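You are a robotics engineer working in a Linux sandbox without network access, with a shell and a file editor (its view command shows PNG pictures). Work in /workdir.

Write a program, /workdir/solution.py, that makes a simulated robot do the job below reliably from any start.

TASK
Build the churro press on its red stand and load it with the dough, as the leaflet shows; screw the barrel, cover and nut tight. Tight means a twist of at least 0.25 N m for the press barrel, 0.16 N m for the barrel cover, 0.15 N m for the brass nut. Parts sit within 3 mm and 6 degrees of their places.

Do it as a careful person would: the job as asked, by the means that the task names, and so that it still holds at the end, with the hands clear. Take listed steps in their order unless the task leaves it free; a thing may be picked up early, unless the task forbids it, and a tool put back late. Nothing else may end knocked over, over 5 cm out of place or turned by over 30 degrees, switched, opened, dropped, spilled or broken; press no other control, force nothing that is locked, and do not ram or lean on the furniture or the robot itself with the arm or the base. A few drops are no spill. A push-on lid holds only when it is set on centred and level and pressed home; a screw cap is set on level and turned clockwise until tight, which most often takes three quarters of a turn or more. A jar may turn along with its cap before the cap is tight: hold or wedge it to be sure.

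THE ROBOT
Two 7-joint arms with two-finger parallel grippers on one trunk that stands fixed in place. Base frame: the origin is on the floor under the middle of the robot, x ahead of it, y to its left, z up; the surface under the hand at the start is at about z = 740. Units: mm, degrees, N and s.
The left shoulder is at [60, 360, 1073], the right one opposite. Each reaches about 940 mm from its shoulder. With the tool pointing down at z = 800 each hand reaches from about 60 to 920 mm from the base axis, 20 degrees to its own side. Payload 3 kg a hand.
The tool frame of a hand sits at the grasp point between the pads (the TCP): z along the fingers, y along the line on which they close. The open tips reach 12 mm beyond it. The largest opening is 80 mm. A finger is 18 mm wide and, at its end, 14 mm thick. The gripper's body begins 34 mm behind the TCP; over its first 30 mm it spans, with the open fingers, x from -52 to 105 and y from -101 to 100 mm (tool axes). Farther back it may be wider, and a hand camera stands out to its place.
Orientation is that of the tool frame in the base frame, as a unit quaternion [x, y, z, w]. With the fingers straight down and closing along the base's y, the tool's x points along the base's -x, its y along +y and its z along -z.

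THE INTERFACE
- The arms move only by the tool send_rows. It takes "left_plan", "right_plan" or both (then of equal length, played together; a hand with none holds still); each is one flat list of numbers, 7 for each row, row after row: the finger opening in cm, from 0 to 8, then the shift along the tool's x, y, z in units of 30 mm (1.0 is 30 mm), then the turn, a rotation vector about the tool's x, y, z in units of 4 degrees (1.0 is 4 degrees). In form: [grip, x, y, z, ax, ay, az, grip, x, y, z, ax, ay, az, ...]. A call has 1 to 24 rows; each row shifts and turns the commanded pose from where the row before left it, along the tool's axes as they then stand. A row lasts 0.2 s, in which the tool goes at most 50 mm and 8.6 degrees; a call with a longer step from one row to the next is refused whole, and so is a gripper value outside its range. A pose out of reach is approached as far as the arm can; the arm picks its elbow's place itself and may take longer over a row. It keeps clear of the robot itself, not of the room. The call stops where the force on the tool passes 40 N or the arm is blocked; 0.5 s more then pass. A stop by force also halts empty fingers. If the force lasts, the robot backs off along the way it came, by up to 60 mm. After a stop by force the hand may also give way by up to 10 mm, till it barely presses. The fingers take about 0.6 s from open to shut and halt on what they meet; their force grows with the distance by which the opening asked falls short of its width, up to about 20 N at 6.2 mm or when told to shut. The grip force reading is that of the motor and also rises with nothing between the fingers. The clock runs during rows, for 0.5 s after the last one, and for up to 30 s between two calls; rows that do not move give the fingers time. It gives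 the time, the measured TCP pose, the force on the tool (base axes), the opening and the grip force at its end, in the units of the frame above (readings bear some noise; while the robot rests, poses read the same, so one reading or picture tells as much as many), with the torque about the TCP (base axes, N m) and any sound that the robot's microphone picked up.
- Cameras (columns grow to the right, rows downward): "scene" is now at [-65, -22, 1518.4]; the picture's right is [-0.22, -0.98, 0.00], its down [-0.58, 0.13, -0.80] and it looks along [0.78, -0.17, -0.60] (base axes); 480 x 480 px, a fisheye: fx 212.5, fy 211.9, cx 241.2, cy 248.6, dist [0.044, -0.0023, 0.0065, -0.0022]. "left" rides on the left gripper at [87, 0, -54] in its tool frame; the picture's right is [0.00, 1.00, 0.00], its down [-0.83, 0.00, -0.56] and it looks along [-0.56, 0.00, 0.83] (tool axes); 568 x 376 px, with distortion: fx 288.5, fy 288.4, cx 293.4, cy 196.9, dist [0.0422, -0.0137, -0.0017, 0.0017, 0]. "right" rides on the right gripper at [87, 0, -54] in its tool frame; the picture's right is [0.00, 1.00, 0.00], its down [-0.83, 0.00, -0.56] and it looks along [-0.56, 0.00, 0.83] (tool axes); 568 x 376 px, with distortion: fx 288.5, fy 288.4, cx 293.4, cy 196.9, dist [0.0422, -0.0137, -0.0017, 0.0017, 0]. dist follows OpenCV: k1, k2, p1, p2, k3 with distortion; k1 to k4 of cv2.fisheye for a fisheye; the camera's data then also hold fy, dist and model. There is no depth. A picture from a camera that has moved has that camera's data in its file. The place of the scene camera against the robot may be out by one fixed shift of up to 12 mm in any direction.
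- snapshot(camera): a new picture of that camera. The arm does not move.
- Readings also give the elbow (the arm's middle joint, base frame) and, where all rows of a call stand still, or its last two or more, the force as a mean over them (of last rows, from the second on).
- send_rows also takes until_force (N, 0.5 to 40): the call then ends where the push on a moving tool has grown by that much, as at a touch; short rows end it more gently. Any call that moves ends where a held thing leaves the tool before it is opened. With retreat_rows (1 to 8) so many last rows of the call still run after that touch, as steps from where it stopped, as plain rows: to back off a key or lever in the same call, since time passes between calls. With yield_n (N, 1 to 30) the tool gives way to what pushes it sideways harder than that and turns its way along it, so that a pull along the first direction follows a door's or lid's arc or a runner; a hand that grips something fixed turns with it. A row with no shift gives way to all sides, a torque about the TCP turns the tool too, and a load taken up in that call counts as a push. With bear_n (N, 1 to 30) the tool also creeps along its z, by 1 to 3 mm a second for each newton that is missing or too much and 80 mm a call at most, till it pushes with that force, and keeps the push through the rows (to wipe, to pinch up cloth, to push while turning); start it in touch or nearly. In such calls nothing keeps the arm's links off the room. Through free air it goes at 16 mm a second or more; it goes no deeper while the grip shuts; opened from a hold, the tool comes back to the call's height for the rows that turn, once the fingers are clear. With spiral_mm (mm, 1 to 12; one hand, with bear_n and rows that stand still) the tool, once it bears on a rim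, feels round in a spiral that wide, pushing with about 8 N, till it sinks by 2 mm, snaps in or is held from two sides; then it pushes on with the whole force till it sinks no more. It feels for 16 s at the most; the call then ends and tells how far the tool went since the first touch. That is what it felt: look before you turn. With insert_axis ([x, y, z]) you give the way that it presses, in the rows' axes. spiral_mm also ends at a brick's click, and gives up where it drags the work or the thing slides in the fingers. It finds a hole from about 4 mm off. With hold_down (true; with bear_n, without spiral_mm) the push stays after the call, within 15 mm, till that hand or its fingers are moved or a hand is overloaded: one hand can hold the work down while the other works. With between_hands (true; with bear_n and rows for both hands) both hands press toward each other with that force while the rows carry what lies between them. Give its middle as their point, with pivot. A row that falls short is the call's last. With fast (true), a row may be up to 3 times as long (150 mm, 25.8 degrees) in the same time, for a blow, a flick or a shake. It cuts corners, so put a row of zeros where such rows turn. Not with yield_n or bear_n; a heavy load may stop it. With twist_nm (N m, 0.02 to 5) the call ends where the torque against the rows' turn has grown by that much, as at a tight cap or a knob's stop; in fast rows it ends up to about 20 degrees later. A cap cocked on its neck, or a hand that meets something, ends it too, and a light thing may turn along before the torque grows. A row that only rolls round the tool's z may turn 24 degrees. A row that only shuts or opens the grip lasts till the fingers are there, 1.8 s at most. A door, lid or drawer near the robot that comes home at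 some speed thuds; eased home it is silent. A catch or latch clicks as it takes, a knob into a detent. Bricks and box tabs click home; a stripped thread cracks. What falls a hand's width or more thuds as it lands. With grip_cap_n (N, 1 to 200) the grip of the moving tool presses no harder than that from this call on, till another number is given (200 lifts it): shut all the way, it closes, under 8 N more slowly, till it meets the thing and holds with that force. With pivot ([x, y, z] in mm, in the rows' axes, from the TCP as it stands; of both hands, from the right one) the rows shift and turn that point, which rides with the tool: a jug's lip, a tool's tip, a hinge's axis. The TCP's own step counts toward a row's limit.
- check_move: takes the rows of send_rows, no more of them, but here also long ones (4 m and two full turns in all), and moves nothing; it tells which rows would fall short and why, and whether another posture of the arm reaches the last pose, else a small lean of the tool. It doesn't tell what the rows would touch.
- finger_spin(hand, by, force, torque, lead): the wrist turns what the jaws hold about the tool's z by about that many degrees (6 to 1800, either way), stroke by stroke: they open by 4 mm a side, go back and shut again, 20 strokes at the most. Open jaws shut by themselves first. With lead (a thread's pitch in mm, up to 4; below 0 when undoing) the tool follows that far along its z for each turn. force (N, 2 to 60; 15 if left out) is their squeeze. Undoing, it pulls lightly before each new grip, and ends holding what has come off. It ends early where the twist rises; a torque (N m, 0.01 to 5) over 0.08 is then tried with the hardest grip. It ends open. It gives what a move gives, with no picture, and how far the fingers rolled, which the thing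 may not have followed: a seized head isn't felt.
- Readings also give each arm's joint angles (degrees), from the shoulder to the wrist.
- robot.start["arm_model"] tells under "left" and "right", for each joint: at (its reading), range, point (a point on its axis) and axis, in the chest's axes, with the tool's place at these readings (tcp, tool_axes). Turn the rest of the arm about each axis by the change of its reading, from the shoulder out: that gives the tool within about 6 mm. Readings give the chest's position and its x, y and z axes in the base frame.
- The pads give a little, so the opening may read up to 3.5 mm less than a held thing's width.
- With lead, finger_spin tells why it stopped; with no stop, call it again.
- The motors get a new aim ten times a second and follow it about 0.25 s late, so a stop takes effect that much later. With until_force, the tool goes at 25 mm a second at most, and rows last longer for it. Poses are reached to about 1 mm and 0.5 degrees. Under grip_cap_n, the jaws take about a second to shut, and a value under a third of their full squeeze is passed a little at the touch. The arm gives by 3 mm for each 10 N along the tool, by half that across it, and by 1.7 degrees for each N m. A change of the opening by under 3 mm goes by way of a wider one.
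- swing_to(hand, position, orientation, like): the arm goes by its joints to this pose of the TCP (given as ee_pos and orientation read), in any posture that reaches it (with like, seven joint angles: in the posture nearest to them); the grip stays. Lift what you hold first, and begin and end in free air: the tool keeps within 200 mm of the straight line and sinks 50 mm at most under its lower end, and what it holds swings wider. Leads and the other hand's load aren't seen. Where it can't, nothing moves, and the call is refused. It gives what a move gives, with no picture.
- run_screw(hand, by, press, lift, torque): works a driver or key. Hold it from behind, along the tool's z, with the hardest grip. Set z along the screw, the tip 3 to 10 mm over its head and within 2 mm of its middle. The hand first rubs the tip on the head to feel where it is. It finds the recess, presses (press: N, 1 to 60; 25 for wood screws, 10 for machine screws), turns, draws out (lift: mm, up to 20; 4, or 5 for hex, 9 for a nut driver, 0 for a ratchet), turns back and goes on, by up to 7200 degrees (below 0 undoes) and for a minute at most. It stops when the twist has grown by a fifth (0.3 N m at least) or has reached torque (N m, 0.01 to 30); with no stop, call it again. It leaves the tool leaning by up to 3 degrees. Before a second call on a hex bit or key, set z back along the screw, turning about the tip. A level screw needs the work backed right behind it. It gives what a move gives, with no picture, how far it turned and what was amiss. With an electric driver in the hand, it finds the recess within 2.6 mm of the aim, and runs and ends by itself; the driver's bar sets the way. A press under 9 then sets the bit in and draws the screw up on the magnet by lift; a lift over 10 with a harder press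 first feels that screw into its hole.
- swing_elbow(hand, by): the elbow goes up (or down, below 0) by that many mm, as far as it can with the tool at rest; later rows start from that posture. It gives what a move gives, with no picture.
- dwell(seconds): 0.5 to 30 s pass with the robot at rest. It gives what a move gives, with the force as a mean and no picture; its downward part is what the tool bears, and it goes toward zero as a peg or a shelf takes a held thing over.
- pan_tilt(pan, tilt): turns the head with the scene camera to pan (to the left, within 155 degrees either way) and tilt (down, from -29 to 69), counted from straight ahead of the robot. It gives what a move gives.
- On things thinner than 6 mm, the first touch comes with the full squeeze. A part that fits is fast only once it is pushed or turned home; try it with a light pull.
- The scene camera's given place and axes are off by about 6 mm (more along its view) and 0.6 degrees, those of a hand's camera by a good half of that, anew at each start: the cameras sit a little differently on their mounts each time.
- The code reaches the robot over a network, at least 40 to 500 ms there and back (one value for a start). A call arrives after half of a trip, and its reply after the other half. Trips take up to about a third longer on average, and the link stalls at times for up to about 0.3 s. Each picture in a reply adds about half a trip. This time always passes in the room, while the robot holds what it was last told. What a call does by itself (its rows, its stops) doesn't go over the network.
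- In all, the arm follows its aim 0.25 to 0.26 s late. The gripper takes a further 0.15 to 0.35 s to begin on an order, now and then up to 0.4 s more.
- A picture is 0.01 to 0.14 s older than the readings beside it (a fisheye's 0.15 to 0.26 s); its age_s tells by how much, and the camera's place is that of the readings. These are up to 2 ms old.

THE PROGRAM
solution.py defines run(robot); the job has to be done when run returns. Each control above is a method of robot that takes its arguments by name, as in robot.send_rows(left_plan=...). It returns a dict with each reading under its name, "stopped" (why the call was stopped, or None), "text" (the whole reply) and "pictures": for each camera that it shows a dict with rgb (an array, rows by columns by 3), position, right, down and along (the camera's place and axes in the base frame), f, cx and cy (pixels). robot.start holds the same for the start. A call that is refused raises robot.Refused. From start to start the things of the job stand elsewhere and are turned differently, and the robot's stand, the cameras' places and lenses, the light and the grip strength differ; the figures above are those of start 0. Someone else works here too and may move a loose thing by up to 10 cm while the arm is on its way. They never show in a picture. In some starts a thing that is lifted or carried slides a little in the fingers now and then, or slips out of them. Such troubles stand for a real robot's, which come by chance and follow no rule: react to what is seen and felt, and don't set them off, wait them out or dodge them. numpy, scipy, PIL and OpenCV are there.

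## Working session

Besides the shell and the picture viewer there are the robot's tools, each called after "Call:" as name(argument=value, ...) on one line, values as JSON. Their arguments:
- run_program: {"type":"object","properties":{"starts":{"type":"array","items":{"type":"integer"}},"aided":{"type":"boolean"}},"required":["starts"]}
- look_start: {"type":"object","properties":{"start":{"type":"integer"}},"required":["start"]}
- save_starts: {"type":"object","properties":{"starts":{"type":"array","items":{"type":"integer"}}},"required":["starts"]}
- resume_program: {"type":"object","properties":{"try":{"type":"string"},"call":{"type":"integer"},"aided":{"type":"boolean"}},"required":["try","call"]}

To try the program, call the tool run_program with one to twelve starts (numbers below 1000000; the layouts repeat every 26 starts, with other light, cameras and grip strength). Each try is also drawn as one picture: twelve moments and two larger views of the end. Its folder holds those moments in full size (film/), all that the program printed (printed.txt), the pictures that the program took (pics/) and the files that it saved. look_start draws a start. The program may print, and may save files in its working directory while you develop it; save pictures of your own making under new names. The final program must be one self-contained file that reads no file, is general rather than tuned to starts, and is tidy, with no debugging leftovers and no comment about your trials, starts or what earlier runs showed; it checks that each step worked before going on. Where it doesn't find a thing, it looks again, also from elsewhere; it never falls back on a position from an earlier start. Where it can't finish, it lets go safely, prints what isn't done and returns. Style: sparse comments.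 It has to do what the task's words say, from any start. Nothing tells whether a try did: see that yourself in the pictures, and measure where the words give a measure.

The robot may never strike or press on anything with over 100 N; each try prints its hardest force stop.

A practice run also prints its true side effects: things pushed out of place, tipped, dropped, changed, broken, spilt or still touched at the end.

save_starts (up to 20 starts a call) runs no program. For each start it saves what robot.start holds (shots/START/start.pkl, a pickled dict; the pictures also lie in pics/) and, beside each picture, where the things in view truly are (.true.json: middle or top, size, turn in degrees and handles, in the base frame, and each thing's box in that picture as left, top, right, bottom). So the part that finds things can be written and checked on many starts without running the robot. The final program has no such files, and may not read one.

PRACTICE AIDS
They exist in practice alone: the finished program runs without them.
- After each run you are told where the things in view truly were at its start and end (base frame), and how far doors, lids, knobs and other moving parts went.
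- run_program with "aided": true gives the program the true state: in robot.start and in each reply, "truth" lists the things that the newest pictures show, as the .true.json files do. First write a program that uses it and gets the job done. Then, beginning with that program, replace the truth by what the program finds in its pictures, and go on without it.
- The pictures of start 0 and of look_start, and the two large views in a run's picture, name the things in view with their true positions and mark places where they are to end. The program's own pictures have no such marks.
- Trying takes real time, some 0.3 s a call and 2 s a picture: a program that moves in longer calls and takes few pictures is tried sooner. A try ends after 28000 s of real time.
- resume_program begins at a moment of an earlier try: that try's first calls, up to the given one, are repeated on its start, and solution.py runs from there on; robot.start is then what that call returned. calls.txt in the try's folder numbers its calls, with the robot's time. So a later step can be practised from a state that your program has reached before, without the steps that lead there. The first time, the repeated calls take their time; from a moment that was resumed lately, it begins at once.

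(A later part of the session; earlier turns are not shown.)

Call:
run_program(starts=[24,1,2], aided=true)

```text
start 24: the program ran to its end; ended at 2548 s after 1730 calls; force stops 0; side effects: none; picture: runs/021_start24/film.png
truly, at the start (base frame, mm): press stand middle [558.0, -16.0, 772.0], turned -86.0 degrees; nozzle collar middle [604.0, 267.0, 753.0], turned 66.0 degrees; star nozzle middle [510.0, 144.0, 747.0], turned 56.0 degrees; sealing ring middle [428.0, 322.0, 743.0], turned 64.0 degrees; dough roll middle [772.0, 268.0, 781.0], turned -139.0 degrees; press plunger middle [685.0, 41.0, 808.0], turned 148.0 degrees; wooden handle middle [671.0, -302.0, 747.0], turned 122.0 degrees; press barrel middle [695.0, 473.0, 797.0], turned -167.0 degrees; barrel cover middle [775.0, -22.0, 752.0], turned -33.0 degrees; brass nut middle [764.0, -419.0, 750.0], turned -78.0 degrees; dough board middle [765.0, 313.0, 746.0], turned -88.0 degrees; churro press leaflet middle [957.0, -11.0, 873.0], turned -93.0 degrees
truly, at the end (base frame, mm): press stand middle [558.0, -16.0, 772.0], turned -86.0 degrees; nozzle collar middle [559.0, -16.0, 799.0], turned -86.0 degrees; sealing ring middle [559.0, -16.0, 801.0], turned 66.0 degrees; press plunger middle [560.0, -16.0, 948.0], turned 85.0 degrees; wooden handle middle [559.0, -16.0, 995.0], turned 94.0 degrees; press barrel middle [559.0, -16.0, 861.0], turned 2.0 degrees; barrel cover middle [559.0, -16.0, 921.0], turned -105.0 degrees; brass nut middle [559.0, -16.0, 1011.0], turned 133.0 degrees
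brass nut: the brass nut does not get tight
brass nut: the brass nut does not get tight
The press is built, loaded and screwed tight.
t=2548 calls=1730 cpu=96

start 1: the program ran to its end; ended at 3820 s after 2328 calls; force stops 0; side effects: none; picture: runs/021_start1/film.png
truly, at the start (base frame, mm): press stand middle [695.0, -27.0, 772.0], turned 174.0 degrees; nozzle collar middle [492.0, 180.0, 753.0], turned -107.0 degrees; star nozzle middle [552.0, 52.0, 747.0], turned -163.0 degrees; sealing ring middle [580.0, 375.0, 743.0], turned 47.0 degrees; dough roll middle [692.0, 319.0, 781.0], turned 40.0 degrees; press plunger middle [730.0, -382.0, 808.0], turned -10.0 degrees; wooden handle middle [721.0, -134.0, 747.0], turned 176.0 degrees; press barrel middle [654.0, 121.0, 797.0], turned -72.0 degrees; barrel cover middle [567.0, -224.0, 752.0], turned 127.0 degrees; dough board middle [709.0, 288.0, 746.0], turned -97.0 degrees
truly, at the end (base frame, mm): press stand middle [695.0, -27.0, 772.0], turned 173.0 degrees; nozzle collar middle [695.0, -27.0, 799.0], turned -8.0 degrees; sealing ring middle [695.0, -27.0, 801.0], turned 51.0 degrees; press plunger middle [695.0, -28.0, 948.0], turned 162.0 degrees; wooden handle middle [695.0, -28.0, 995.0], turned -7.0 degrees; press barrel middle [695.0, -27.0, 861.0], turned 134.0 degrees; barrel cover middle [695.0, -27.0, 921.0], turned -113.0 degrees; brass nut middle [695.0, -28.0, 1011.0], turned -96.0 degrees
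nozzle collar: the nozzle collar is not where it was
nozzle collar: the nozzle collar is not where it was
nozzle collar: the nozzle collar is not where it was
nozzle collar: the nozzle collar is not where it was
star nozzle: the star nozzle does not show in its place
plunger: the plunger does not go into its place
barrel cover: no hand can get there
brass nut: the brass nut does not get tight
brass nut: the brass nut does not get tight
The press is built, loaded and screwed tight.
t=3820 calls=2328 cpu=129

start 2: the program ran to its end; ended at 2605 s after 1793 calls; force stops 0; side effects: none; picture: runs/021_start2/film.png
truly, at the start (base frame, mm): press stand middle [487.0, -185.0, 772.0], turned 78.0 degrees; nozzle collar middle [664.0, 4.0, 753.0], turned 7.0 degrees; star nozzle middle [547.0, 36.0, 747.0], turned 123.0 degrees; sealing ring middle [568.0, 174.0, 743.0], turned 164.0 degrees; dough roll middle [540.0, -44.0, 769.0], turned 31.0 degrees; press plunger middle [800.0, 9.0, 808.0], turned 107.0 degrees; wooden handle middle [632.0, -288.0, 747.0], turned 141.0 degrees; press barrel middle [748.0, -189.0, 797.0], turned 154.0 degrees; barrel cover middle [688.0, -511.0, 752.0], turned -67.0 degrees; brass nut middle [511.0, -312.0, 750.0], turned 46.0 degrees; dough board middle [710.0, 170.0, 746.0], turned -90.0 degrees; churro press leaflet middle [960.0, -67.0, 873.0], turned -87.0 degrees
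truly, at the end (base frame, mm): press stand middle [487.0, -185.0, 772.0], turned 78.0 degrees; nozzle collar middle [488.0, -185.0, 799.0], turned 78.0 degrees; sealing ring middle [487.0, -184.0, 801.0], turned 161.0 degrees; press plunger middle [487.0, -185.0, 948.0], turned 68.0 degrees; wooden handle middle [487.0, -185.0, 995.0], turned -103.0 degrees; press barrel middle [488.0, -185.0, 861.0], turned -54.0 degrees; barrel cover middle [488.0, -185.0, 921.0], turned -13.0 degrees; brass nut middle [487.0, -185.0, 1011.0], turned -25.0 degrees
dough: the dough slipped out of the fingers
plunger: the plunger slipped out of the fingers
plunger: the plunger does not show in its place
handle: the right arm was held up: stopped in row 1 (right hand): the arm was blocked (forearm on something outside); the commanded pose is now the measured one
brass nut: the brass nut does not get tight
brass nut: the brass nut does not get tight
The press is built, loaded and screwed tight.
t=2605 calls=1793 cpu=107
```

```bash
cd /workdir && wc -l runs/021_*/log.txt && grep -n "^> \|^! \|TRUTH" runs/021_start24/log.txt | cut -c1-260 | head -70
```

```text
  3745 runs/021_start1/log.txt
  2842 runs/021_start2/log.txt
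  2754 runs/021_start24/log.txt
  9341 total
1:> get_bearings
90:TRUTH nut d[ 0.8  1.9 -1. ] dy0 T[ 764. -419.  750.] y-78 t0; board d[ 4.4  5.3 -0. ] dy90 T[765. 313. 746.] y-88 t0;
91:> step nozzle collar
103:    TRUTH nut d[ 0.8  1.9 -1. ] dy0 T[ 764. -419.  750.] y-78 t0; board d[ 4.4  5.3 -0. ] dy90 T[765. 313. 746.] y-88 t0;
138:    TRUTH nut d[ 0.8  1.9 -1. ] dy0 T[ 764. -419.  750.] y-78 t0; board d[ 4.4  5.3 -0. ] dy90 T[765. 313. 746.] y-88 t0;
169:   TRUTH collar d[-0.3 -0.1 -0. ] dy-0 T[559. -15. 799.] y-85 t0; nut d[ 0.8  1.9 -1. ] dy0 T[ 764. -419.  750.] y-78 t0; board d[ 4.4  5.3 -0. ] dy90 T[765. 313. 746.] y-88 t0;
170:> step star nozzle
181:    TRUTH collar d[-0.3 -0.1 -0. ] dy-0 T[559. -15. 799.] y-85 t0; nut d[ 0.8  1.9 -1. ] dy0 T[ 764. -419.  750.] y-78 t0; board d[ 4.4  5.3 -0. ] dy90 T[765. 313. 746.] y-88 t0;
212:    TRUTH collar d[-0.3 -0.1 -0. ] dy-0 T[559. -15. 799.] y-85 t0; nozzle d[-0.8 -1.7 -0.8] dy0 T[557. -16. 840.] y56 t0; nut d[ 0.8  1.9 -1. ] dy0 T[ 764. -419.  750.] y-78 t0; board d[ 4.4  5.3 -0. ] dy90 T[765. 313. 746.] y-88 t0;
239:   TRUTH nozzle d[-1.3 -2.1 -2. ] dy0 T[560. -13. 817.] y55 t7; nut d[ 0.8  1.9 -1. ] dy0 T[ 764. -419.  750.] y-78 t0; board d[ 4.4  5.3 -0. ] dy90 T[765. 313. 746.] y-88 t0;
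240:> step sealing ring
251:    TRUTH nozzle d[-1.3 -2.1 -2. ] dy0 T[560. -13. 817.] y55 t7; nut d[ 0.8  1.9 -1. ] dy0 T[ 764. -419.  750.] y-78 t0; board d[ 4.4  5.3 -0. ] dy90 T[765. 313. 746.] y-88 t0;
282:    TRUTH nozzle d[-1.3 -2.1 -2. ] dy0 T[560. -13. 817.] y55 t7; nut d[ 0.8  1.9 -1. ] dy0 T[ 764. -419.  750.] y-78 t0; board d[ 4.4  5.3 -0. ] dy90 T[765. 313. 746.] y-88 t0;
312:   TRUTH ring d[-0.3 -0.1 -0. ] dy0 T[559. -15. 801.] y64 t0; nut d[ 0.8  1.9 -1. ] dy0 T[ 764. -419.  750.] y-78 t0; board d[ 4.4  5.3 -0. ] dy90 T[765. 313. 746.] y-88 t0;
313:> step press barrel
325:    TRUTH ring d[-0.3 -0.1 -0. ] dy0 T[559. -15. 801.] y64 t0; nut d[ 0.8  1.9 -1. ] dy0 T[ 764. -419.  750.] y-78 t0; board d[ 4.4  5.3 -0. ] dy90 T[765. 313. 746.] y-88 t0;
360:    TRUTH ring d[-0.3 -0.1 -0. ] dy0 T[559. -15. 801.] y64 t0; barrel d[-0.3 -0.6  1.9] dy0 T[556. -14. 898.] y13 t1; nut d[ 0.8  1.9 -1. ] dy0 T[ 764. -419.  750.] y-78 t0; board d[ 4.4  5.3 -0. ] dy90 T[765. 313. 746.] y-88 t0;
391:    TRUTH ring d[-0.3  0.9 -0. ] dy0 T[559. -16. 801.] y64 t0; barrel d[-3.5 -4.8  2.4] dy0 T[561. -13. 897.] y14 t3; nut d[ 0.8  1.9 -1. ] dy0 T[ 764. -419.  750.] y-78 t0; board d[ 4.4  5.3 -0. ] dy90 T[765. 313. 746.] y-88 t0;
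425:    TRUTH collar d[ -5.3  -6.1 -30. ] dy-0 T[564.  -9. 829.] y-85 t2; nozzle d[ -4.3  -6.1 -30. ] dy0 T[563.  -9. 845.] y53 t2; ring d[ -5.3  -7.1 -30. ] dy0 T[564.  -8. 831.] y66 t2; barrel d[-0.7 -1.7 -0. ] dy0 T[561. -10. 897.] y16 t2; nut d[ 0.8  1.9 -
588:  TRUTH barrel d[-0.7  0.6 -0. ] dy0 T[559. -16. 861.] y0 t0; nut d[ 0.8  1.9 -1. ] dy0 T[ 764. -419.  750.] y-78 t0; board d[ 4.4  5.3 -0. ] dy90 T[765. 313. 746.] y-88 t0;
589:> step dough
600:    TRUTH barrel d[-0.7  0.6 -0. ] dy0 T[559. -16. 861.] y0 t0; nut d[ 0.8  1.9 -1. ] dy0 T[ 764. -419.  750.] y-78 t0; board d[ 4.4  5.3 -0. ] dy90 T[765. 313. 746.] y-88 t0;
631:    TRUTH barrel d[-0.7  0.6 -0. ] dy0 T[559. -16. 861.] y0 t0; nut d[ 0.8  1.9 -1. ] dy0 T[ 764. -419.  750.] y-78 t0;
658:   TRUTH roll d[-0.7 -0.4 -0. ] dy0 T[559. -15. 851.] y-132 t0; nut d[ 0.8  1.9 -1. ] dy0 T[ 764. -419.  750.] y-78 t0;
659:> step plunger
670:    TRUTH roll d[-0.7 -0.4 -0. ] dy0 T[559. -15. 851.] y-132 t0; nut d[ 0.8  1.9 -1. ] dy0 T[ 764. -419.  750.] y-78 t0; board d[ 4.4  5.3 -0. ] dy90 T[765. 313. 746.] y-88 t0;
704:    TRUTH roll d[-0.7 -0.4 -0. ] dy0 T[559. -15. 851.] y-132 t0; nut d[ 0.8  1.9 -1. ] dy0 T[ 764. -419.  750.] y-78 t0;
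730:   TRUTH plunger d[ 0.3 -0.4 -0.3] dy0 T[558. -15. 948.] y153 t0; nut d[ 0.8  1.9 -1. ] dy0 T[ 764. -419.  750.] y-78 t0;
731:> step barrel cover
743:    TRUTH plunger d[ 0.3 -0.4 -0.3] dy0 T[558. -15. 948.] y153 t0; board d[ 4.4  5.3 -0. ] dy90 T[765. 313. 746.] y-88 t0;
775:    TRUTH plunger d[ 0.3 -0.4 -0.3] dy0 T[558. -15. 948.] y153 t0; nut d[ 0.8  1.9 -1. ] dy0 T[ 764. -419.  750.] y-78 t0;
978:  TRUTH cover d[0.3 0.6 1. ] dy0 T[558. -16. 921.] y-107 t0; nut d[ 0.8  1.9 -1. ] dy0 T[ 764. -419.  750.] y-78 t0;
979:> step handle
990:    TRUTH cover d[0.3 0.6 1. ] dy0 T[558. -16. 921.] y-107 t0;
1021:    TRUTH handle d[-1.3 -0.8 -0.6] dy0 T[ 562.  -14. 1043.] y-140 t0; cover d[0.3 0.6 1. ] dy0 T[558. -16. 921.] y-107 t0;
1060:   TRUTH roll d[-0.7 -2.4 -0. ] dy0 T[559. -13. 851.] y-136 t0; handle d[0.7 0.8 0.1] dy1 T[558. -16. 995.] y120 t0;
1061:> step brass nut
1072:    TRUTH roll d[-0.7 -2.4 -0. ] dy0 T[559. -13. 851.] y-136 t0; handle d[0.7 0.8 0.1] dy1 T[558. -16. 995.] y120 t0; nut d[-0.4  1.7 -1. ] dy0 T[ 764. -419.  750.] y-78 t0;
1104:    TRUTH roll d[-0.7 -2.4 -0. ] dy0 T[559. -13. 851.] y-136 t0; handle d[0.7 0.8 0.1] dy1 T[558. -16. 995.] y120 t0;
1326:    TRUTH roll d[-0.7 -2.4 -0. ] dy0 T[559. -13. 851.] y-139 t0; handle d[-0.9 -1.4  0.1] dy1 T[559. -15. 995.] y120 t0; nut d[-0.7 -0.4 -6. ] dy0 T[ 559.  -15. 1017.] y-104 t0;
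1449:! step the brass nut does not get tight
1450:> recover
1459:> step brass nut
1476:    TRUTH collar d[ 1.6  0.5 -0. ] dy-0 T[558. -16. 799.] y-85 t0; nozzle d[ 1.6 -0.5 -0. ] dy0 T[558. -15. 815.] y52 t0; roll d[ 0.6 -2.5 -0. ] dy0 T[559. -13. 851.] y-138 t0; handle d[ 0.4 -1.6  0.1] dy1 T[559. -15. 995.] y121 t0; barrel d[ 1.6  0.5 -0.
1672:    TRUTH collar d[ 1.6  0.5 -0. ] dy1 T[558. -16. 799.] y-86 t0; nozzle d[ 1.6 -0.5 -0. ] dy0 T[558. -15. 815.] y51 t0; nut d[ 0.6 -0.5 -3. ] dy0 T[ 559.  -15. 1014.] y43 t0; board d[ 4.4  5.3 -0. ] dy90 T[765. 313. 746.] y-88 t0;
1798:! step the brass nut does not get tight
1799:> recover
1808:> step brass nut
1826:    TRUTH roll d[-0.4 -2.5 -0. ] dy0 T[560. -13. 851.] y-141 t0; nut d[ 0.6 -0.5 -1. ] dy0 T[ 559.  -15. 1012.] y-10 t0;
2019:    TRUTH nut d[-0.4 -0.5 -1. ] dy0 T[ 560.  -15. 1012.] y163 t0;
2702:> turn_handle 94.2 2
2719:  TRUTH roll d[-1.4 -1.5 -0. ] dy0 T[561. -14. 851.] y-144 t0; handle d[-0.6  1.1  0.1] dy13 T[560. -16. 995.] y-103 t0; nut d[-0.4  0.5 -0. ] dy0 T[ 560.  -16. 1011.] y-63 t0;
2749:> withdraw
```

View /workdir/runs/021_start24/film.png

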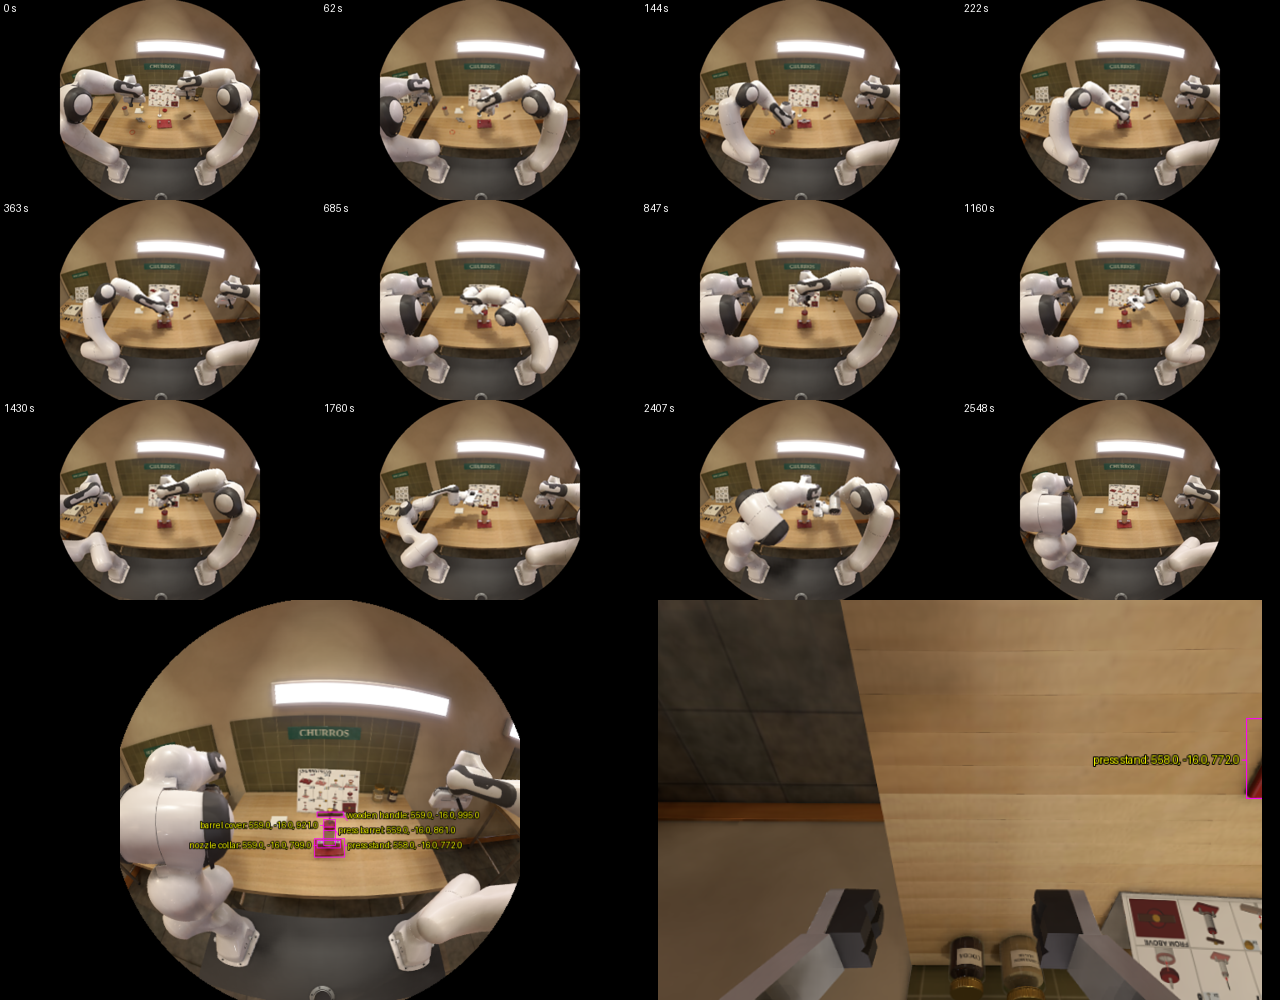

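```bash
cd /workdir && sed -n 1,312p runs/021_start24/log.txt | grep -v "TRUTH" | cut -c1-200 | sed 's/  */ /g' | sed -n 1,240p
```

```text
> get_bearings
 > survey
 > photographs left [([ 430. 440. 1120.] y0.0 t15.0) ([ 430. 130. 1120.] y0.0 t15.0) ([ 660. 90. 1080.] y25.0 t0.0) ([ 680. 470. 1080.] y-35.0 t0.0)]
 > travel left ([ 430. 440. 1120.] y0.0 t15.0)
 #1 t3.2 send_ r12 ([ 450.2 -519.2 1101.6] y0.0 t0.0) F[ 0. -0.4 -0.3] M[0.04 -0.02 0.01] w80.0 
 #2 t5.4 send_ l8 ([ 428.9 439.1 1120.9] y0.0 t14.9) F[ 0. 0.1 -0.2] M[-0.03 0.03 0.01] w80.0 
 #3 t6.5 send_ l2 ([ 429.1 438.8 1120.6] y0.0 t14.9) F[ 0.7 -0.9 0.3] M[-0.02 -0.03 -0.01] w80.0 
 photo #4 left j [ -4. -22. -6. 132. -5. 85. -8.]
 > travel left ([ 430. 130. 1120.] y0.0 t15.0)
 #5 t9.3 send_ l10 ([ 429.5 128.8 1120.7] y-0.1 t14.9) F[-0.9 -0.2 0.4] M[0.01 0.01 -0.02] w80.0 
 #6 t10.3 send_ l2 ([ 429.4 129.3 1120.8] y0.0 t14.9) F[-0.2 0. -0.3] M[-0.01 -0.01 0.00] w80.0 
 photo #7 left j [ 11. -14. 16. 124. 11. 83. 24.]
 > travel left ([ 660. 90. 1080.] y25.0 t0.0)
 #8 t12.8 send_ l8 ([ 662.2 89.1 1080.7] y24.8 t-0.0) F[ 0.1 -1.3 -0.4] M[0.01 0.01 0.02] w80.0 
 #9 t13.8 send_ l2 ([ 661.9 89.2 1080.7] y24.8 t-0.1) F[0.8 0.6 0.3] M[0.02 -0.01 0.02] w80.0 
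 photo #10 left j [12. 20. 14. 91. -5. 70. 52.]
 > travel left ([ 680. 470. 1080.] y-35.0 t0.0)
 #11 t17.1 send_ l12 ([ 681.5 470.9 1080.1] y-34.8 t-0.1) F[-0.2 0.5 -0.4] M[0.02 0.02 -0.02] w80.0 
 #12 t18.1 send_ l2 ([ 681.5 470.5 1080.3] y-34.8 t-0.1) F[-1.2 0.3 -0.2] M[-0.03 -0.02 0.01] w80.0 
 photo #13 left j [-15. 14. 6. 98. -1. 67. -44.]
 > photographs right [([ 430. -440. 1120.] y0.0 t15.0) ([ 430. -130. 1120.] y0.0 t15.0) ([ 660. -90. 1080.] y-25.0 t0.0) ([ 680. -470. 1080.] y35.0 t0.0)]
 > travel right ([ 430. -440. 1120.] y0.0 t15.0)
 #14 t20.6 send_ l8 ([ 448.8 519.9 1101.1] y0.1 t-0.1) F[ 0.6 0.4 -0.1] M[-0.01 -0.02 -0.02] w80.0 
 #15 t22.2 send_ r5 ([ 430.5 -440.7 1122.2] y-0.1 t15.1) F[0.4 0.3 0.1] M[-0.01 0.00 0.02] w80.0 
 #16 t23.2 send_ r2 ([ 430.3 -440.9 1122.2] y-0.1 t15.1) F[-0.2 0.2 0.7] M[0.03 -0.02 -0.02] w80.0 
 photo #17 right j [ -4. -22. -6. 132. -5. 85. -8.]
 > travel right ([ 430. -130. 1120.] y0.0 t15.0)
 #18 t26.2 send_ r10 ([ 429.4 -131.2 1120.8] y-0.1 t15.1) F[-0.2 0.1 0.3] M[0.01 0.02 0.03] w80.0 
 #19 t27.3 send_ r2 ([ 429.5 -131.5 1120.8] y-0.1 t15.1) F[ 0.7 -0.2 -0.1] M[-0.01 0.00 0.01] w80.0 
 photo #20 right j [ 11. -14. 16. 124. 10. 83. 24.]
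 > travel right ([ 660. -90. 1080.] y-25.0 t0.0)
 #21 t29.8 send_ r8 ([ 659.8 -92.1 1081. ] y-24.8 t-0.2) F[0.1 0.3 0.4] M[-0.01 0.00 0.00] w80.0 
 #22 t30.8 send_ r2 ([ 659.8 -92.2 1081.1] y-24.8 t-0.2) F[-0.8 -0.2 1.2] M[0.02 -0.01 0.01] w80.0 
 photo #23 right j [12. 19. 15. 92. -5. 70. 52.]
 > travel right ([ 680. -470. 1080.] y35.0 t0.0)
 #24 t34.0 send_ r12 ([ 680.3 -469.6 1080.2] y35.1 t-0.0) F[-1.4 0.6 -0.6] M[0.01 0.03 0.00] w80.0 
 #25 t35.1 send_ r2 ([ 680.3 -469.5 1080.4] y35.0 t-0.0) F[0.4 0.8 0. ] M[-0.02 0.01 -0.01] w80.0 
 photo #26 right j [-15. 14. 6. 99. -2. 67. -44.]
 > find stand [ ]
 < find True
 > find dough board [ ]
 < find True
 > find press barrel [ ]
 < find True
 > find nozzle collar [ ]
 < find True
 > find barrel cover [ ]
 < find True
 > find handle [ ]
 < find True
 > find plunger [ ]
 < find True
 > find sealing ring [ ]
 < find True
 > find dough [ ]
 < find True
 > find star nozzle [ ]
 < find True
 > find brass nut [ ]
 < find True
 > calibrate [ ]
 > photographs right [([558.7 -15.6 910. ] y144.6 t0.0) ([558.7 -15.6 910. ] y54.6 t0.0) ([558.7 -15.6 910. ] y-35.4 t0.0)]
 > travel right ([558.7 -15.6 910. ] y144.6 t0.0)
 #27 t55.1 send_ r17 ([557.9 -13.6 909.5] y144.7 t-0.0) F[0.5 0.6 0.4] M[-0.03 0.01 0.01] w80.0 
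 #28 t56.1 send_ r2 ([558. -13.9 909.7] y144.6 t-0.0) F[-0.4 0. 0. ] M[-0.01 0.01 0.00] w80.0 
 photo #29 right j [ 7. 25. 29. 114. -16. 46. -99.]
 > travel right ([558.7 -15.6 910. ] y54.6 t0.0)
 #30 t58.4 send_ r7 ([558.8 -15.6 910.9] y54.8 t-0.0) F[0.5 1.2 0.7] M[-0.01 0.01 -0.02] w80.0 
 #31 t59.4 send_ r2 ([558.6 -16. 910.7] y54.8 t-0.0) F[ 0.9 -0.5 0.1] M[0.02 0.01 0.03] w80.0 
 photo #32 right j [ 20. 22. 15. 115. -8. 44. -15.]
 > travel right ([558.7 -15.6 910. ] y-35.4 t0.0)
 #33 t61.6 send_ r7 ([559. -15.7 910.7] y-35.3 t0.1) F[ 0. -0.5 1. ] M[0.02 0.03 0.01] w80.0 
 #34 t62.7 send_ r2 ([559. -15.8 910.5] y-35.2 t0.1) F[-0.5 -0.8 -0.1] M[0.02 -0.02 0.00] w80.0 
 photo #35 right j [ 33. 21. 1. 115. -0. 44. 70.]
 > photographs left [([558.7 -15.6 910. ] y-147.0 t0.0) ([558.7 -15.6 910. ] y-57.0 t0.0) ([558.7 -15.6 910. ] y33.0 t0.0)]
 > travel left ([558.7 -15.6 910. ] y-147.0 t0.0)
 #36 t66.7 send_ r16 ([ 450.6 -521.3 1100.2] y0.2 t0.2) F[ 0.6 0. -0.1] M[0.01 -0.03 0.00] w80.0 
 #37 t71.8 send_ l22 ([559.3 -15.5 911.3] y-146.9 t0.4) F[-0.2 -0.3 -0.5] M[-0.02 -0.02 -0.01] w80.0 
 #38 t72.8 send_ l2 ([559.3 -15.3 911.4] y-146.8 t0.4) F[ 0.6 -0.6 -0.2] M[0.01 0.01 0.00] w80.0 
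 photo #39 left j [ 16. 26. 23. 110. -14. 47. -101.]
 > travel left ([558.7 -15.6 910. ] y-57.0 t0.0)
 #40 t75.0 send_ l7 ([559.3 -15.7 910.1] y-57.0 t-0.2) F[-0.9 -0.5 -0.3] M[0.03 -0.01 0.01] w80.0 
 #41 t76.1 send_ l2 ([559.3 -15.5 910. ] y-57.1 t-0.1) F[-0.1 0. 0.2] M[0.02 0.01 0.01] w80.0 
 photo #42 left j [ 28. 25. 9. 110. -5. 46. -17.]
 > travel left ([558.7 -15.6 910. ] y33.0 t0.0)
 #43 t78.3 send_ l7 ([559.5 -15.8 909.6] y33.2 t0.0) F[-0.5 0.2 0.4] M[0.06 0.01 -0.01] w80.0 
 #44 t79.3 send_ l2 ([559.6 -15.7 909.8] y33.1 t-0.1) F[ 0.3 -0.8 0.5] M[0.04 0.00 0.00] w80.0 
 photo #45 left j [ 42. 24. -5. 110. 3. 46. 68.]
 > calibrate [ ]
> step nozzle collar
 > make_room
 > mount nozzle collar
 > take nozzle collar 
 > approach nozzle collar
 > travel left ([604.4 266.9 800.5] y36.5 t0.0)
 #46 t90.1 send_ l10 ([606.1 267.5 800. ] y36.4 t0.0) F[-1.1 0.4 0.8] M[0.05 0.00 0.02] w70.8 
 > look left nozzle collar
 #47 t91.1 send_ l2 ([606.1 267.6 799.9] y36.4 t-0.1) F[ 0.4 -0.5 -0.1] M[0.04 0.03 0.04] w70.8 
 photo #48 left j [ 19. 28. -9. 125. 8. 27. 40.]
 > track nozzle collar 
 < track True
 < approach Move(-0.1 left ([603.9 267.8 765.5] y36.5 t0.0) o71 <nozzle collar [603.9 267.8 753. ] y67 l0.0>)
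 > close_on Move(-0.1 left ([603.9 267.8 765.5] y36.5 t0.0) o71 <nozzle collar [603.9 267.8 753. ] y67 l0.0>) <nozzle collar [603.9 267.8 753. ] y67 l0.0>
 #49 t92.6 send_ l1 ([605.2 268.6 799.8] y36.4 t-0.1) F[ 0.9 1. -0.1] M[0.01 -0.01 -0.02] w70.8 
 #50 t93.4 send_ l1 ([605.2 268.6 799.8] y36.4 t-0.1) F[-0.3 0.3 0. ] M[-0.02 -0.02 -0.04] w70.8 
 #51 t94.2 send_ l1 ([603.9 266.7 801.4] y36.4 t0.2) F[-0.3 -0.1 -0.7] M[0.00 0.01 -0.01] w70.8 
 #52 t95.0 send_ l1 ([604. 266.7 801.4] y36.4 t0.2) F[-0.3 -0.4 -0.2] M[0.00 0.02 -0.03] w70.8 
 #53 t95.9 send_ l1 ([604. 268.8 800.6] y36.9 t0.2) F[-0.6 -0.8 -0.3] M[-0.03 0.01 -0.04] w70.8 
 #54 t96.7 send_ l1 ([604. 268.7 800.6] y36.9 t0.2) F[0.1 0.5 0.1] M[0.00 0.02 0.03] w70.8 
 #55 t97.5 send_ l1 ([604.1 267.7 800.5] y36.4 t-0.5) F[0.1 0.1 0.7] M[0.02 -0.01 0.00] w70.8 
 #56 t100.0 send_ l9 ([603.2 266. 765.3] y36.4 t-0.5) F[-0.2 0.2 0. ] M[0.02 -0.01 0.00] w70.8 until_force=7 
 #57 t100.8 send_ l1 ([603.3 266.1 765.4] y36.4 t-0.5) F[ 0.2 -0.2 -0.7] M[0.02 0.00 0.02] w70.8 
 #58 t101.6 send_ l1 ([603.2 266.1 765.3] y36.4 t-0.5) F[ 0. -0.2 0.4] M[0.00 0.00 -0.03] w70.8 
 #59 t102.5 send_ l1 ([603.5 268.2 765.3] y36.4 t-0.1) F[0. 0.4 0.6] M[0.05 -0.02 -0.02] w70.8 
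 #60 t103.3 send_ l1 ([603.4 268.1 765.3] y36.4 t-0.1) F[1.2 0.4 0.1] M[-0.03 -0.01 -0.04] w70.8 
 #61 t104.1 send_ l1 ([604.4 268.5 765.3] y36.8 t0.2) F[ 0.1 0. -0.3] M[-0.02 -0.01 0.02] w70.8 
 #62 t104.9 send_ l1 ([604.4 268.4 765.3] y36.8 t0.2) F[-0.1 1.4 0.6] M[-0.03 0.01 0.01] w70.8 
 #63 t105.8 send_ l1 ([604.4 267.8 765.5] y36.4 t0.2) F[-0.3 0.1 -0.8] M[-0.04 0.00 0.00] w70.8 
 > shut left <nozzle collar [603.9 267.8 753. ] y67 l0.0>
 #64 t107.5 send_ l1 ([604.2 268. 765.4] y36.4 t0.2) F[-1.3 -0.8 -0.8] M[-0.03 -0.01 0.00] w47.0 
 #65 t108.5 send_ l2 ([603.7 267.8 777.5] y36.4 t0.3) F[-0.7 -0.6 -1.5] M[0.00 0.00 0.01] w47.0 
 #66 t109.5 send_ l2 ([604.2 267.7 800.8] y36.4 t0.2) F[ 0.8 0.8 -1.5] M[0.01 0.01 0.01] w47.0 
 < take left
 > insert left
 > approach stand
 > travel left ([558.5 -15.8 848.4] y-116.0 t0.2)
 #67 t115.0 send_ l24 ([557.7 -14.9 875.6] y-115.7 t-0.2) F[-0.6 0.6 -1.4] M[-0.05 -0.02 0.00] w47.0 
 #68 t115.9 send_ l1 ([558.5 -15.3 850.2] y-116.2 t-0.1) F[-1.7 -0.2 -0.6] M[0.02 -0.04 0.02] w47.0 
 > look left stand
 #69 t116.9 send_ l2 ([558.5 -15.2 849.9] y-116.1 t-0.2) F[-0.4 -0.7 -2.2] M[-0.03 -0.01 0.01] w47.0 
 photo #70 left j [ 16. 33. 22. 110. -18. 40. -68.]
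 > in_hand nozzle collar -116
 < in_hand <nozzle collar [558.6 -15. 837.5] y-86 l0.3>
 > track_press 
 < track_press True
 < approach Move(-0.1 left ([558.5 -15.8 811.4] y-116.0 t0.2) o60 None)
 > lower Move(-0.1 left ([558.5 -15.8 811.4] y-116.0 t0.2) o60 None)
 #71 t118.2 send_ l1 ([558.5 -15.2 849.9] y-116.1 t-0.2) F[ 0.2 -0.5 -1.4] M[0.01 0.01 -0.03] w47.0 
 #72 t119.0 send_ l1 ([558.5 -15.2 849.9] y-116.1 t-0.2) F[-0.1 -0.1 -1.5] M[0.02 0.00 0.01] w47.0 
 #73 t119.8 send_ l1 ([558.4 -16.3 848.4] y-116.2 t0.3) F[ 0.2 -0.1 -1.1] M[-0.01 0.00 0.04] w47.0 
 #74 t120.6 send_ l1 ([558.6 -16.1 848.5] y-116.1 t0.3) F[ 0.7 -0.2 -1.1] M[0.02 -0.06 0.00] w47.0 
 #75 t121.5 send_ l1 ([559.4 -16.6 834.4] y-116.2 t0.3) F[-0.9 -0.1 -1.2] M[0.00 0.02 0.02] w47.0 
 #76 t122.3 send_ l1 ([559.4 -16.4 834.2] y-116.1 t0.3) F[-0.2 0.5 -1.6] M[0.01 0.02 0.03] w47.0 
 #77 t123.1 send_ l1 ([558. -15.4 833.5] y-115.6 t0.5) F[ 0.2 -0.1 -1.5] M[-0.03 -0.04 0.00] w47.0 
 #78 t123.9 send_ l1 ([557.9 -15.6 833.5] y-115.6 t0.4) F[-0.7 -0.5 -0.9] M[0.00 0.02 0.04] w47.0 
 #79 t124.8 send_ l1 ([557.9 -15.7 833.1] y-116.1 t-0.3) F[-0.4 0.1 -1.1] M[0.02 -0.01 0.00] w47.0 
 #80 t125.6 send_ l1 ([558. -15.5 833.1] y-116.2 t-0.2) F[-0.8 -0.6 -0.9] M[0.01 0.00 -0.04] w47.0 
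 #81 t126.4 send_ l1 ([558. -15.6 833.6] y-115.6 t0.3) F[-0.2 -0.1 -1.2] M[-0.01 -0.02 0.01] w47.0 
 #82 t127.8 send_ l6 ([558.8 -15.3 827.7] y-115.6 t0.3) F[-0.2 -0.4 -1.3] M[0.02 0.00 0.02] w47.0 until_force=5 STOP stopped in row 3 (left hand): the force on the tool changed by as much as was as
 #83 t129.2 send_ l8 ([558.9 -15.6 824.6] y-115.8 t0.3) F[-0.1 0.7 -1.7] M[-0.03 0.00 -0.03] w47.0 until_force=5 STOP stopped in row 4 (left hand): the force on the tool changed by as much as was 
 #84 t130.5 send_ l7 ([558.8 -15.6 824.4] y-115.8 t0.3) F[-0.8 0.1 -0.5] M[-0.05 0.06 -0.03] w47.0 until_force=5 STOP stopped in row 3 (left hand): the force on the tool changed by as much as was 
 #85 t134.5 send_ l4 ([558.3 -16. 811.3] y-116.5 t1.3) F[-1.3 0. 1. ] M[-0.03 -0.02 0.00] w46.6 bear_n=6 spiral_mm=3.5 the left tool went since the first touch: [-0.4, -0.6, -12.9] STOP stopped
 #86 t135.5 send_ l2 ([558.3 -16. 811.3] y-116.5 t1.3) F[ 0.4 -0.2 0.3] M[-0.03 0.03 -0.02] w46.6 
 < lower True
 > let_go left 60.5 862
 #87 t136.8 send_ l1 ([558.3 -16. 811.3] y-116.5 t1.3) F[ 0.1 0.1 -0.2] M[-0.01 0.02 -0.01] w60.9 
 #88 t137.6 send_ l1 ([558.1 -15.8 818.3] y-116.5 t1.3) F[-0.5 0.1 1.1] M[-0.02 0.00 -0.04] w60.9 
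 #89 t139.1 send_ l4 ([558.1 -15.3 862.9] y-116.6 t1.3) F[0.2 0.4 0.7] M[-0.01 0.03 -0.05] w60.9 
 > check left nozzle collar
 #90 t140.1 send_ l2 ([558. -15.4 862.8] y-116.6 t1.3) F[ 0.4 0.4 -0.2] M[0.00 0.01 0.04] w60.9 
 photo #91 left j [ 16. 31. 22. 110. -19. 42. -67.]
 > track_press 
 < track_press True
 > confirm nozzle collar 
 < confirm True
> step star nozzle
 > mount star nozzle
 > take star nozzle 
 > approach star nozzle
 > travel left ([510.2 144.9 792.5] y-120.0 t0.0)
 #92 t143.4 send_ l8 ([510.5 144.7 792.3] y-120.3 t-0.2) F[-1. 0. 0.1] M[0.05 -0.03 -0.03] w60.9 
 > look left star nozzle
 #93 t144.4 send_ l2 ([510.4 144.7 792.3] y-120.3 t-0.2) F[-0.2 -0.2 0.3] M[0.00 -0.02 0.06] w60.9 
 photo #94 left j [ 3. 25. 19. 136. -22. 22. -79.]
 > track star nozzle 
 < track True
 < approach Move(0.3 left ([510.4 144.7 757.5] y-120.0 t0.0) o60 <star nozzle [510.4 144.7 747. ] y1 l0.0>)
 > close_on Move(0.3 left ([510.4 144.7 757.5] y-120.0 t0.0) o60 <star nozzle [510.4 144.7 747. ] y1 l0.0>) <star nozzle [510.4 144.7 747. ] y1 l0.0>
 #95 t145.7 send_ l1 ([510.5 143.7 792.1] y-120.3 t-0.2) F[0.1 0.3 0.5] M[-0.01 0.01 -0.01] w60.9 
 #96 t146.6 send_ l1 ([510.5 143.8 792.1] y-120.3 t-0.2) F[ 0. -0.9 0. ] M[0.02 -0.02 0.00] w60.9 
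 #97 t147.4 send_ l1 ([510.4 144.7 792.1] y-119.8 t0.3) F[0. 0.2 0.6] M[0.03 -0.01 0.00] w60.9 
 #98 t148.2 send_ l1 ([510.4 144.6 792.1] y-119.8 t0.3) F[0.4 0.1 0. ] M[-0.01 0.02 -0.01] w60.9 
 #99 t150.7 send_ l9 ([511.1 144.8 756.9] y-119.8 t0.3) F[ 0.9 -0.1 0.1] M[-0.02 0.01 0.02] w60.9 until_force=7 
 #100 t151.5 send_ l1 ([511. 144.8 757. ] y-119.8 t0.3) F[ 1.1 -0.8 0.1] M[0.02 0.02 0.01] w60.9 
 #101 t152.3 send_ l1 ([511. 144.8 756.9] y-119.8 t0.3) F[-0.4 -0.2 0.8] M[0.02 0.01 0.00] w60.9 
 #102 t153.1 send_ l1 ([510. 144.9 756.9] y-119.8 t-0.0) F[-0.2 -0.9 -0.5] M[0.00 -0.01 -0.01] w60.9 
 #103 t153.9 send_ l1 ([510.1 145. 756.9] y-119.7 t0.0) F[-0.2 -0.2 -0.1] M[0.00 -0.03 -0.02] w60.9 
 #104 t154.8 send_ l1 ([511.2 144.8 758.2] y-120.3 t-0.5) F[ 0.8 -0.8 0. ] M[0.00 0.01 -0.01] w60.9 
 #105 t155.6 send_ l1 ([511.2 145.1 758. ] y-120.3 t-0.5) F[ 0.4 0.5 -0.4] M[-0.01 0.01 0.02] w60.9 
 #106 t156.4 send_ l1 ([510.1 145.2 758.2] y-120.3 t0.4) F[ 0.2 -0.3 -0.1] M[0.04 0.00 0.01] w60.9 
 > shut left <star nozzle [510.4 144.7 747. ] y1 l0.0>
 #107 t158.3 send_ l1 ([510. 145.1 758.1] y-119.9 t0.4) F[0.3 0.5 0.1] M[0.02 -0.03 -0.01] w35.4 
 #108 t159.4 send_ l2 ([509.6 144.3 769.5] y-119.9 t0.4) F[-0.1 0.8 -1.9] M[-0.02 0.02 0.04] w35.4 
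 #109 t160.4 send_ l2 ([509.7 144. 792. ] y-119.9 t0.3) F[-0.4 -0.5 -0.5] M[0.00 -0.01 -0.02] w35.4 
 < take left
 > insert left
 > approach stand
 > travel left ([558.8 -14.9 850.1] y-120.0 t0.4)
 #110 t163.2 send_ l10 ([557.1 -16.4 851.6] y-119.9 t0.6) F[-0.2 1. -1. ] M[0.03 -0.01 -0.01] w35.4 
 > look left stand
 #111 t164.2 send_ l2 ([557. -15.9 851.3] y-119.9 t0.6) F[-0.2 0.3 -0.7] M[0.03 -0.01 0.02] w35.4 
 photo #112 left j [ 15. 33. 23. 110. -20. 41. -70.]
 > in_hand star nozzle -120
 < in_hand <star nozzle [556.2 -17.7 839.2] y1 l1.7>
 > track_press 
 < track_press True
 < approach Move(0.2 left ([559.5 -13.7 827.2] y-120.0 t2.3) o49 None)
 > lower Move(0.2 left ([559.5 -13.7 827.2] y-120.0 t2.3) o49 None)
 #113 t165.6 send_ l1 ([557.8 -14.3 852. ] y-119.8 t2.7) F[ 0.1 0.4 -1.1] M[-0.03 0.00 0.01] w35.4 
 #114 t166.4 send_ l1 ([557.6 -14.4 852. ] y-119.9 t2.6) F[-0.5 0.1 -2. ] M[-0.03 -0.01 0.00] w35.4 
 #115 t167.2 send_ l1 ([559.4 -13. 850.3] y-119.8 t2.4) F[-0.3 0.4 -0.8] M[0.02 0.01 0.00] w35.4 
 #116 t168.1 send_ l1 ([559.4 -13.4 850.5] y-119.8 t2.4) F[ 0.2 -0.2 -0.7] M[-0.02 0.01 -0.02] w35.4 
 #117 t168.9 send_ l1 ([559.6 -14.4 851.4] y-120.4 t2.0) F[ 0. -0.2 -0.5] M[0.01 0.00 0.03] w35.4 
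 #118 t169.7 send_ l1 ([559.5 -14.2 851.3] y-120.4 t2.0) F[-0.5 0.5 -0.9] M[-0.02 0.04 0.03] w35.4 
 #119 t170.6 send_ l1 ([559.6 -12.9 851.2] y-119.9 t2.2) F[ 0. 0.3 -1.4] M[-0.02 0.02 0.00] w35.4 
 #120 t171.4 send_ l1 ([559.3 -13.8 836.4] y-119.9 t2.2) F[-0.2 0.5 -0.4] M[-0.03 -0.01 -0.02] w35.4 
 #121 t172.2 send_ l1 ([559.3 -13.7 836. ] y-119.9 t2.2) F[ 0.4 0.5 -0.9] M[0.00 -0.01 0.02] w35.4 
 #122 t173.3 send_ l2 ([560.5 -13.5 830.5] y-119.9 t2.2) F[ 0.8 0.6 -1.2] M[-0.01 -0.01 0.01] w35.4 until_force=5 
 #123 t174.8 send_ l7 ([560.4 -13.7 828.5] y-119.9 t2.2) F[-0.2 0.1 -0.8] M[-0.01 -0.03 -0.01] w35.4 until_force=4 STOP stopped in row 4 (left hand): the force on the tool changed by as much as wa
 #124 t176.2 send_ l6 ([560.2 -13.3 828.3] y-119.8 t2.4) F[-0.4 0.2 1. ] M[0.01 0.04 0.00] w35.4 until_force=4 STOP stopped in row 4 (left hand): the force on the tool changed by as much as was a
 < lower True
 > let_go left 49.2 872
 #125 t177.6 send_ l1 ([560.1 -13.3 828.3] y-119.8 t2.4) F[-0.1 -0.2 -0.2] M[0.03 0.01 -0.02] w49.4 
 #126 t178.4 send_ l1 ([560. -13.3 835. ] y-119.8 t2.4) F[0.2 0.4 0.3] M[0.00 -0.02 0.00] w49.4 
 #127 t179.4 send_ l2 ([560.4 -13.4 870.3] y-119.8 t2.4) F[ 0.6 -0.6 0.4] M[0.00 0.02 0.00] w49.4 
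 > check left star nozzle
 #128 t180.4 send_ l2 ([560.5 -13.5 870.2] y-119.8 t2.5) F[-0.4 0.4 0.3] M[-0.02 0.01 -0.03] w49.4 
 photo #129 left j [ 15. 31. 23. 110. -21. 44. -69.]
 > track_press 
 < track_press True
 > confirm star nozzle 
 < confirm True
> step sealing ring
 > mount sealing ring
 > take sealing ring 
 > approach sealing ring
 > travel left ([427.5 323.1 788.5] y-120.0 t0.0)
 #130 t184.4 send_ l11 ([427.7 323.6 790.2] y-120.2 t0.4) F[-1. -0.4 -0.2] M[0.03 0.00 0.01] w80.2 
 > look left sealing ring
 #131 t185.4 send_ l2 ([427.8 323.6 790.2] y-120.1 t-0.1) F[-0.1 0.3 0.9] M[0.01 0.01 -0.03] w80.2 
```

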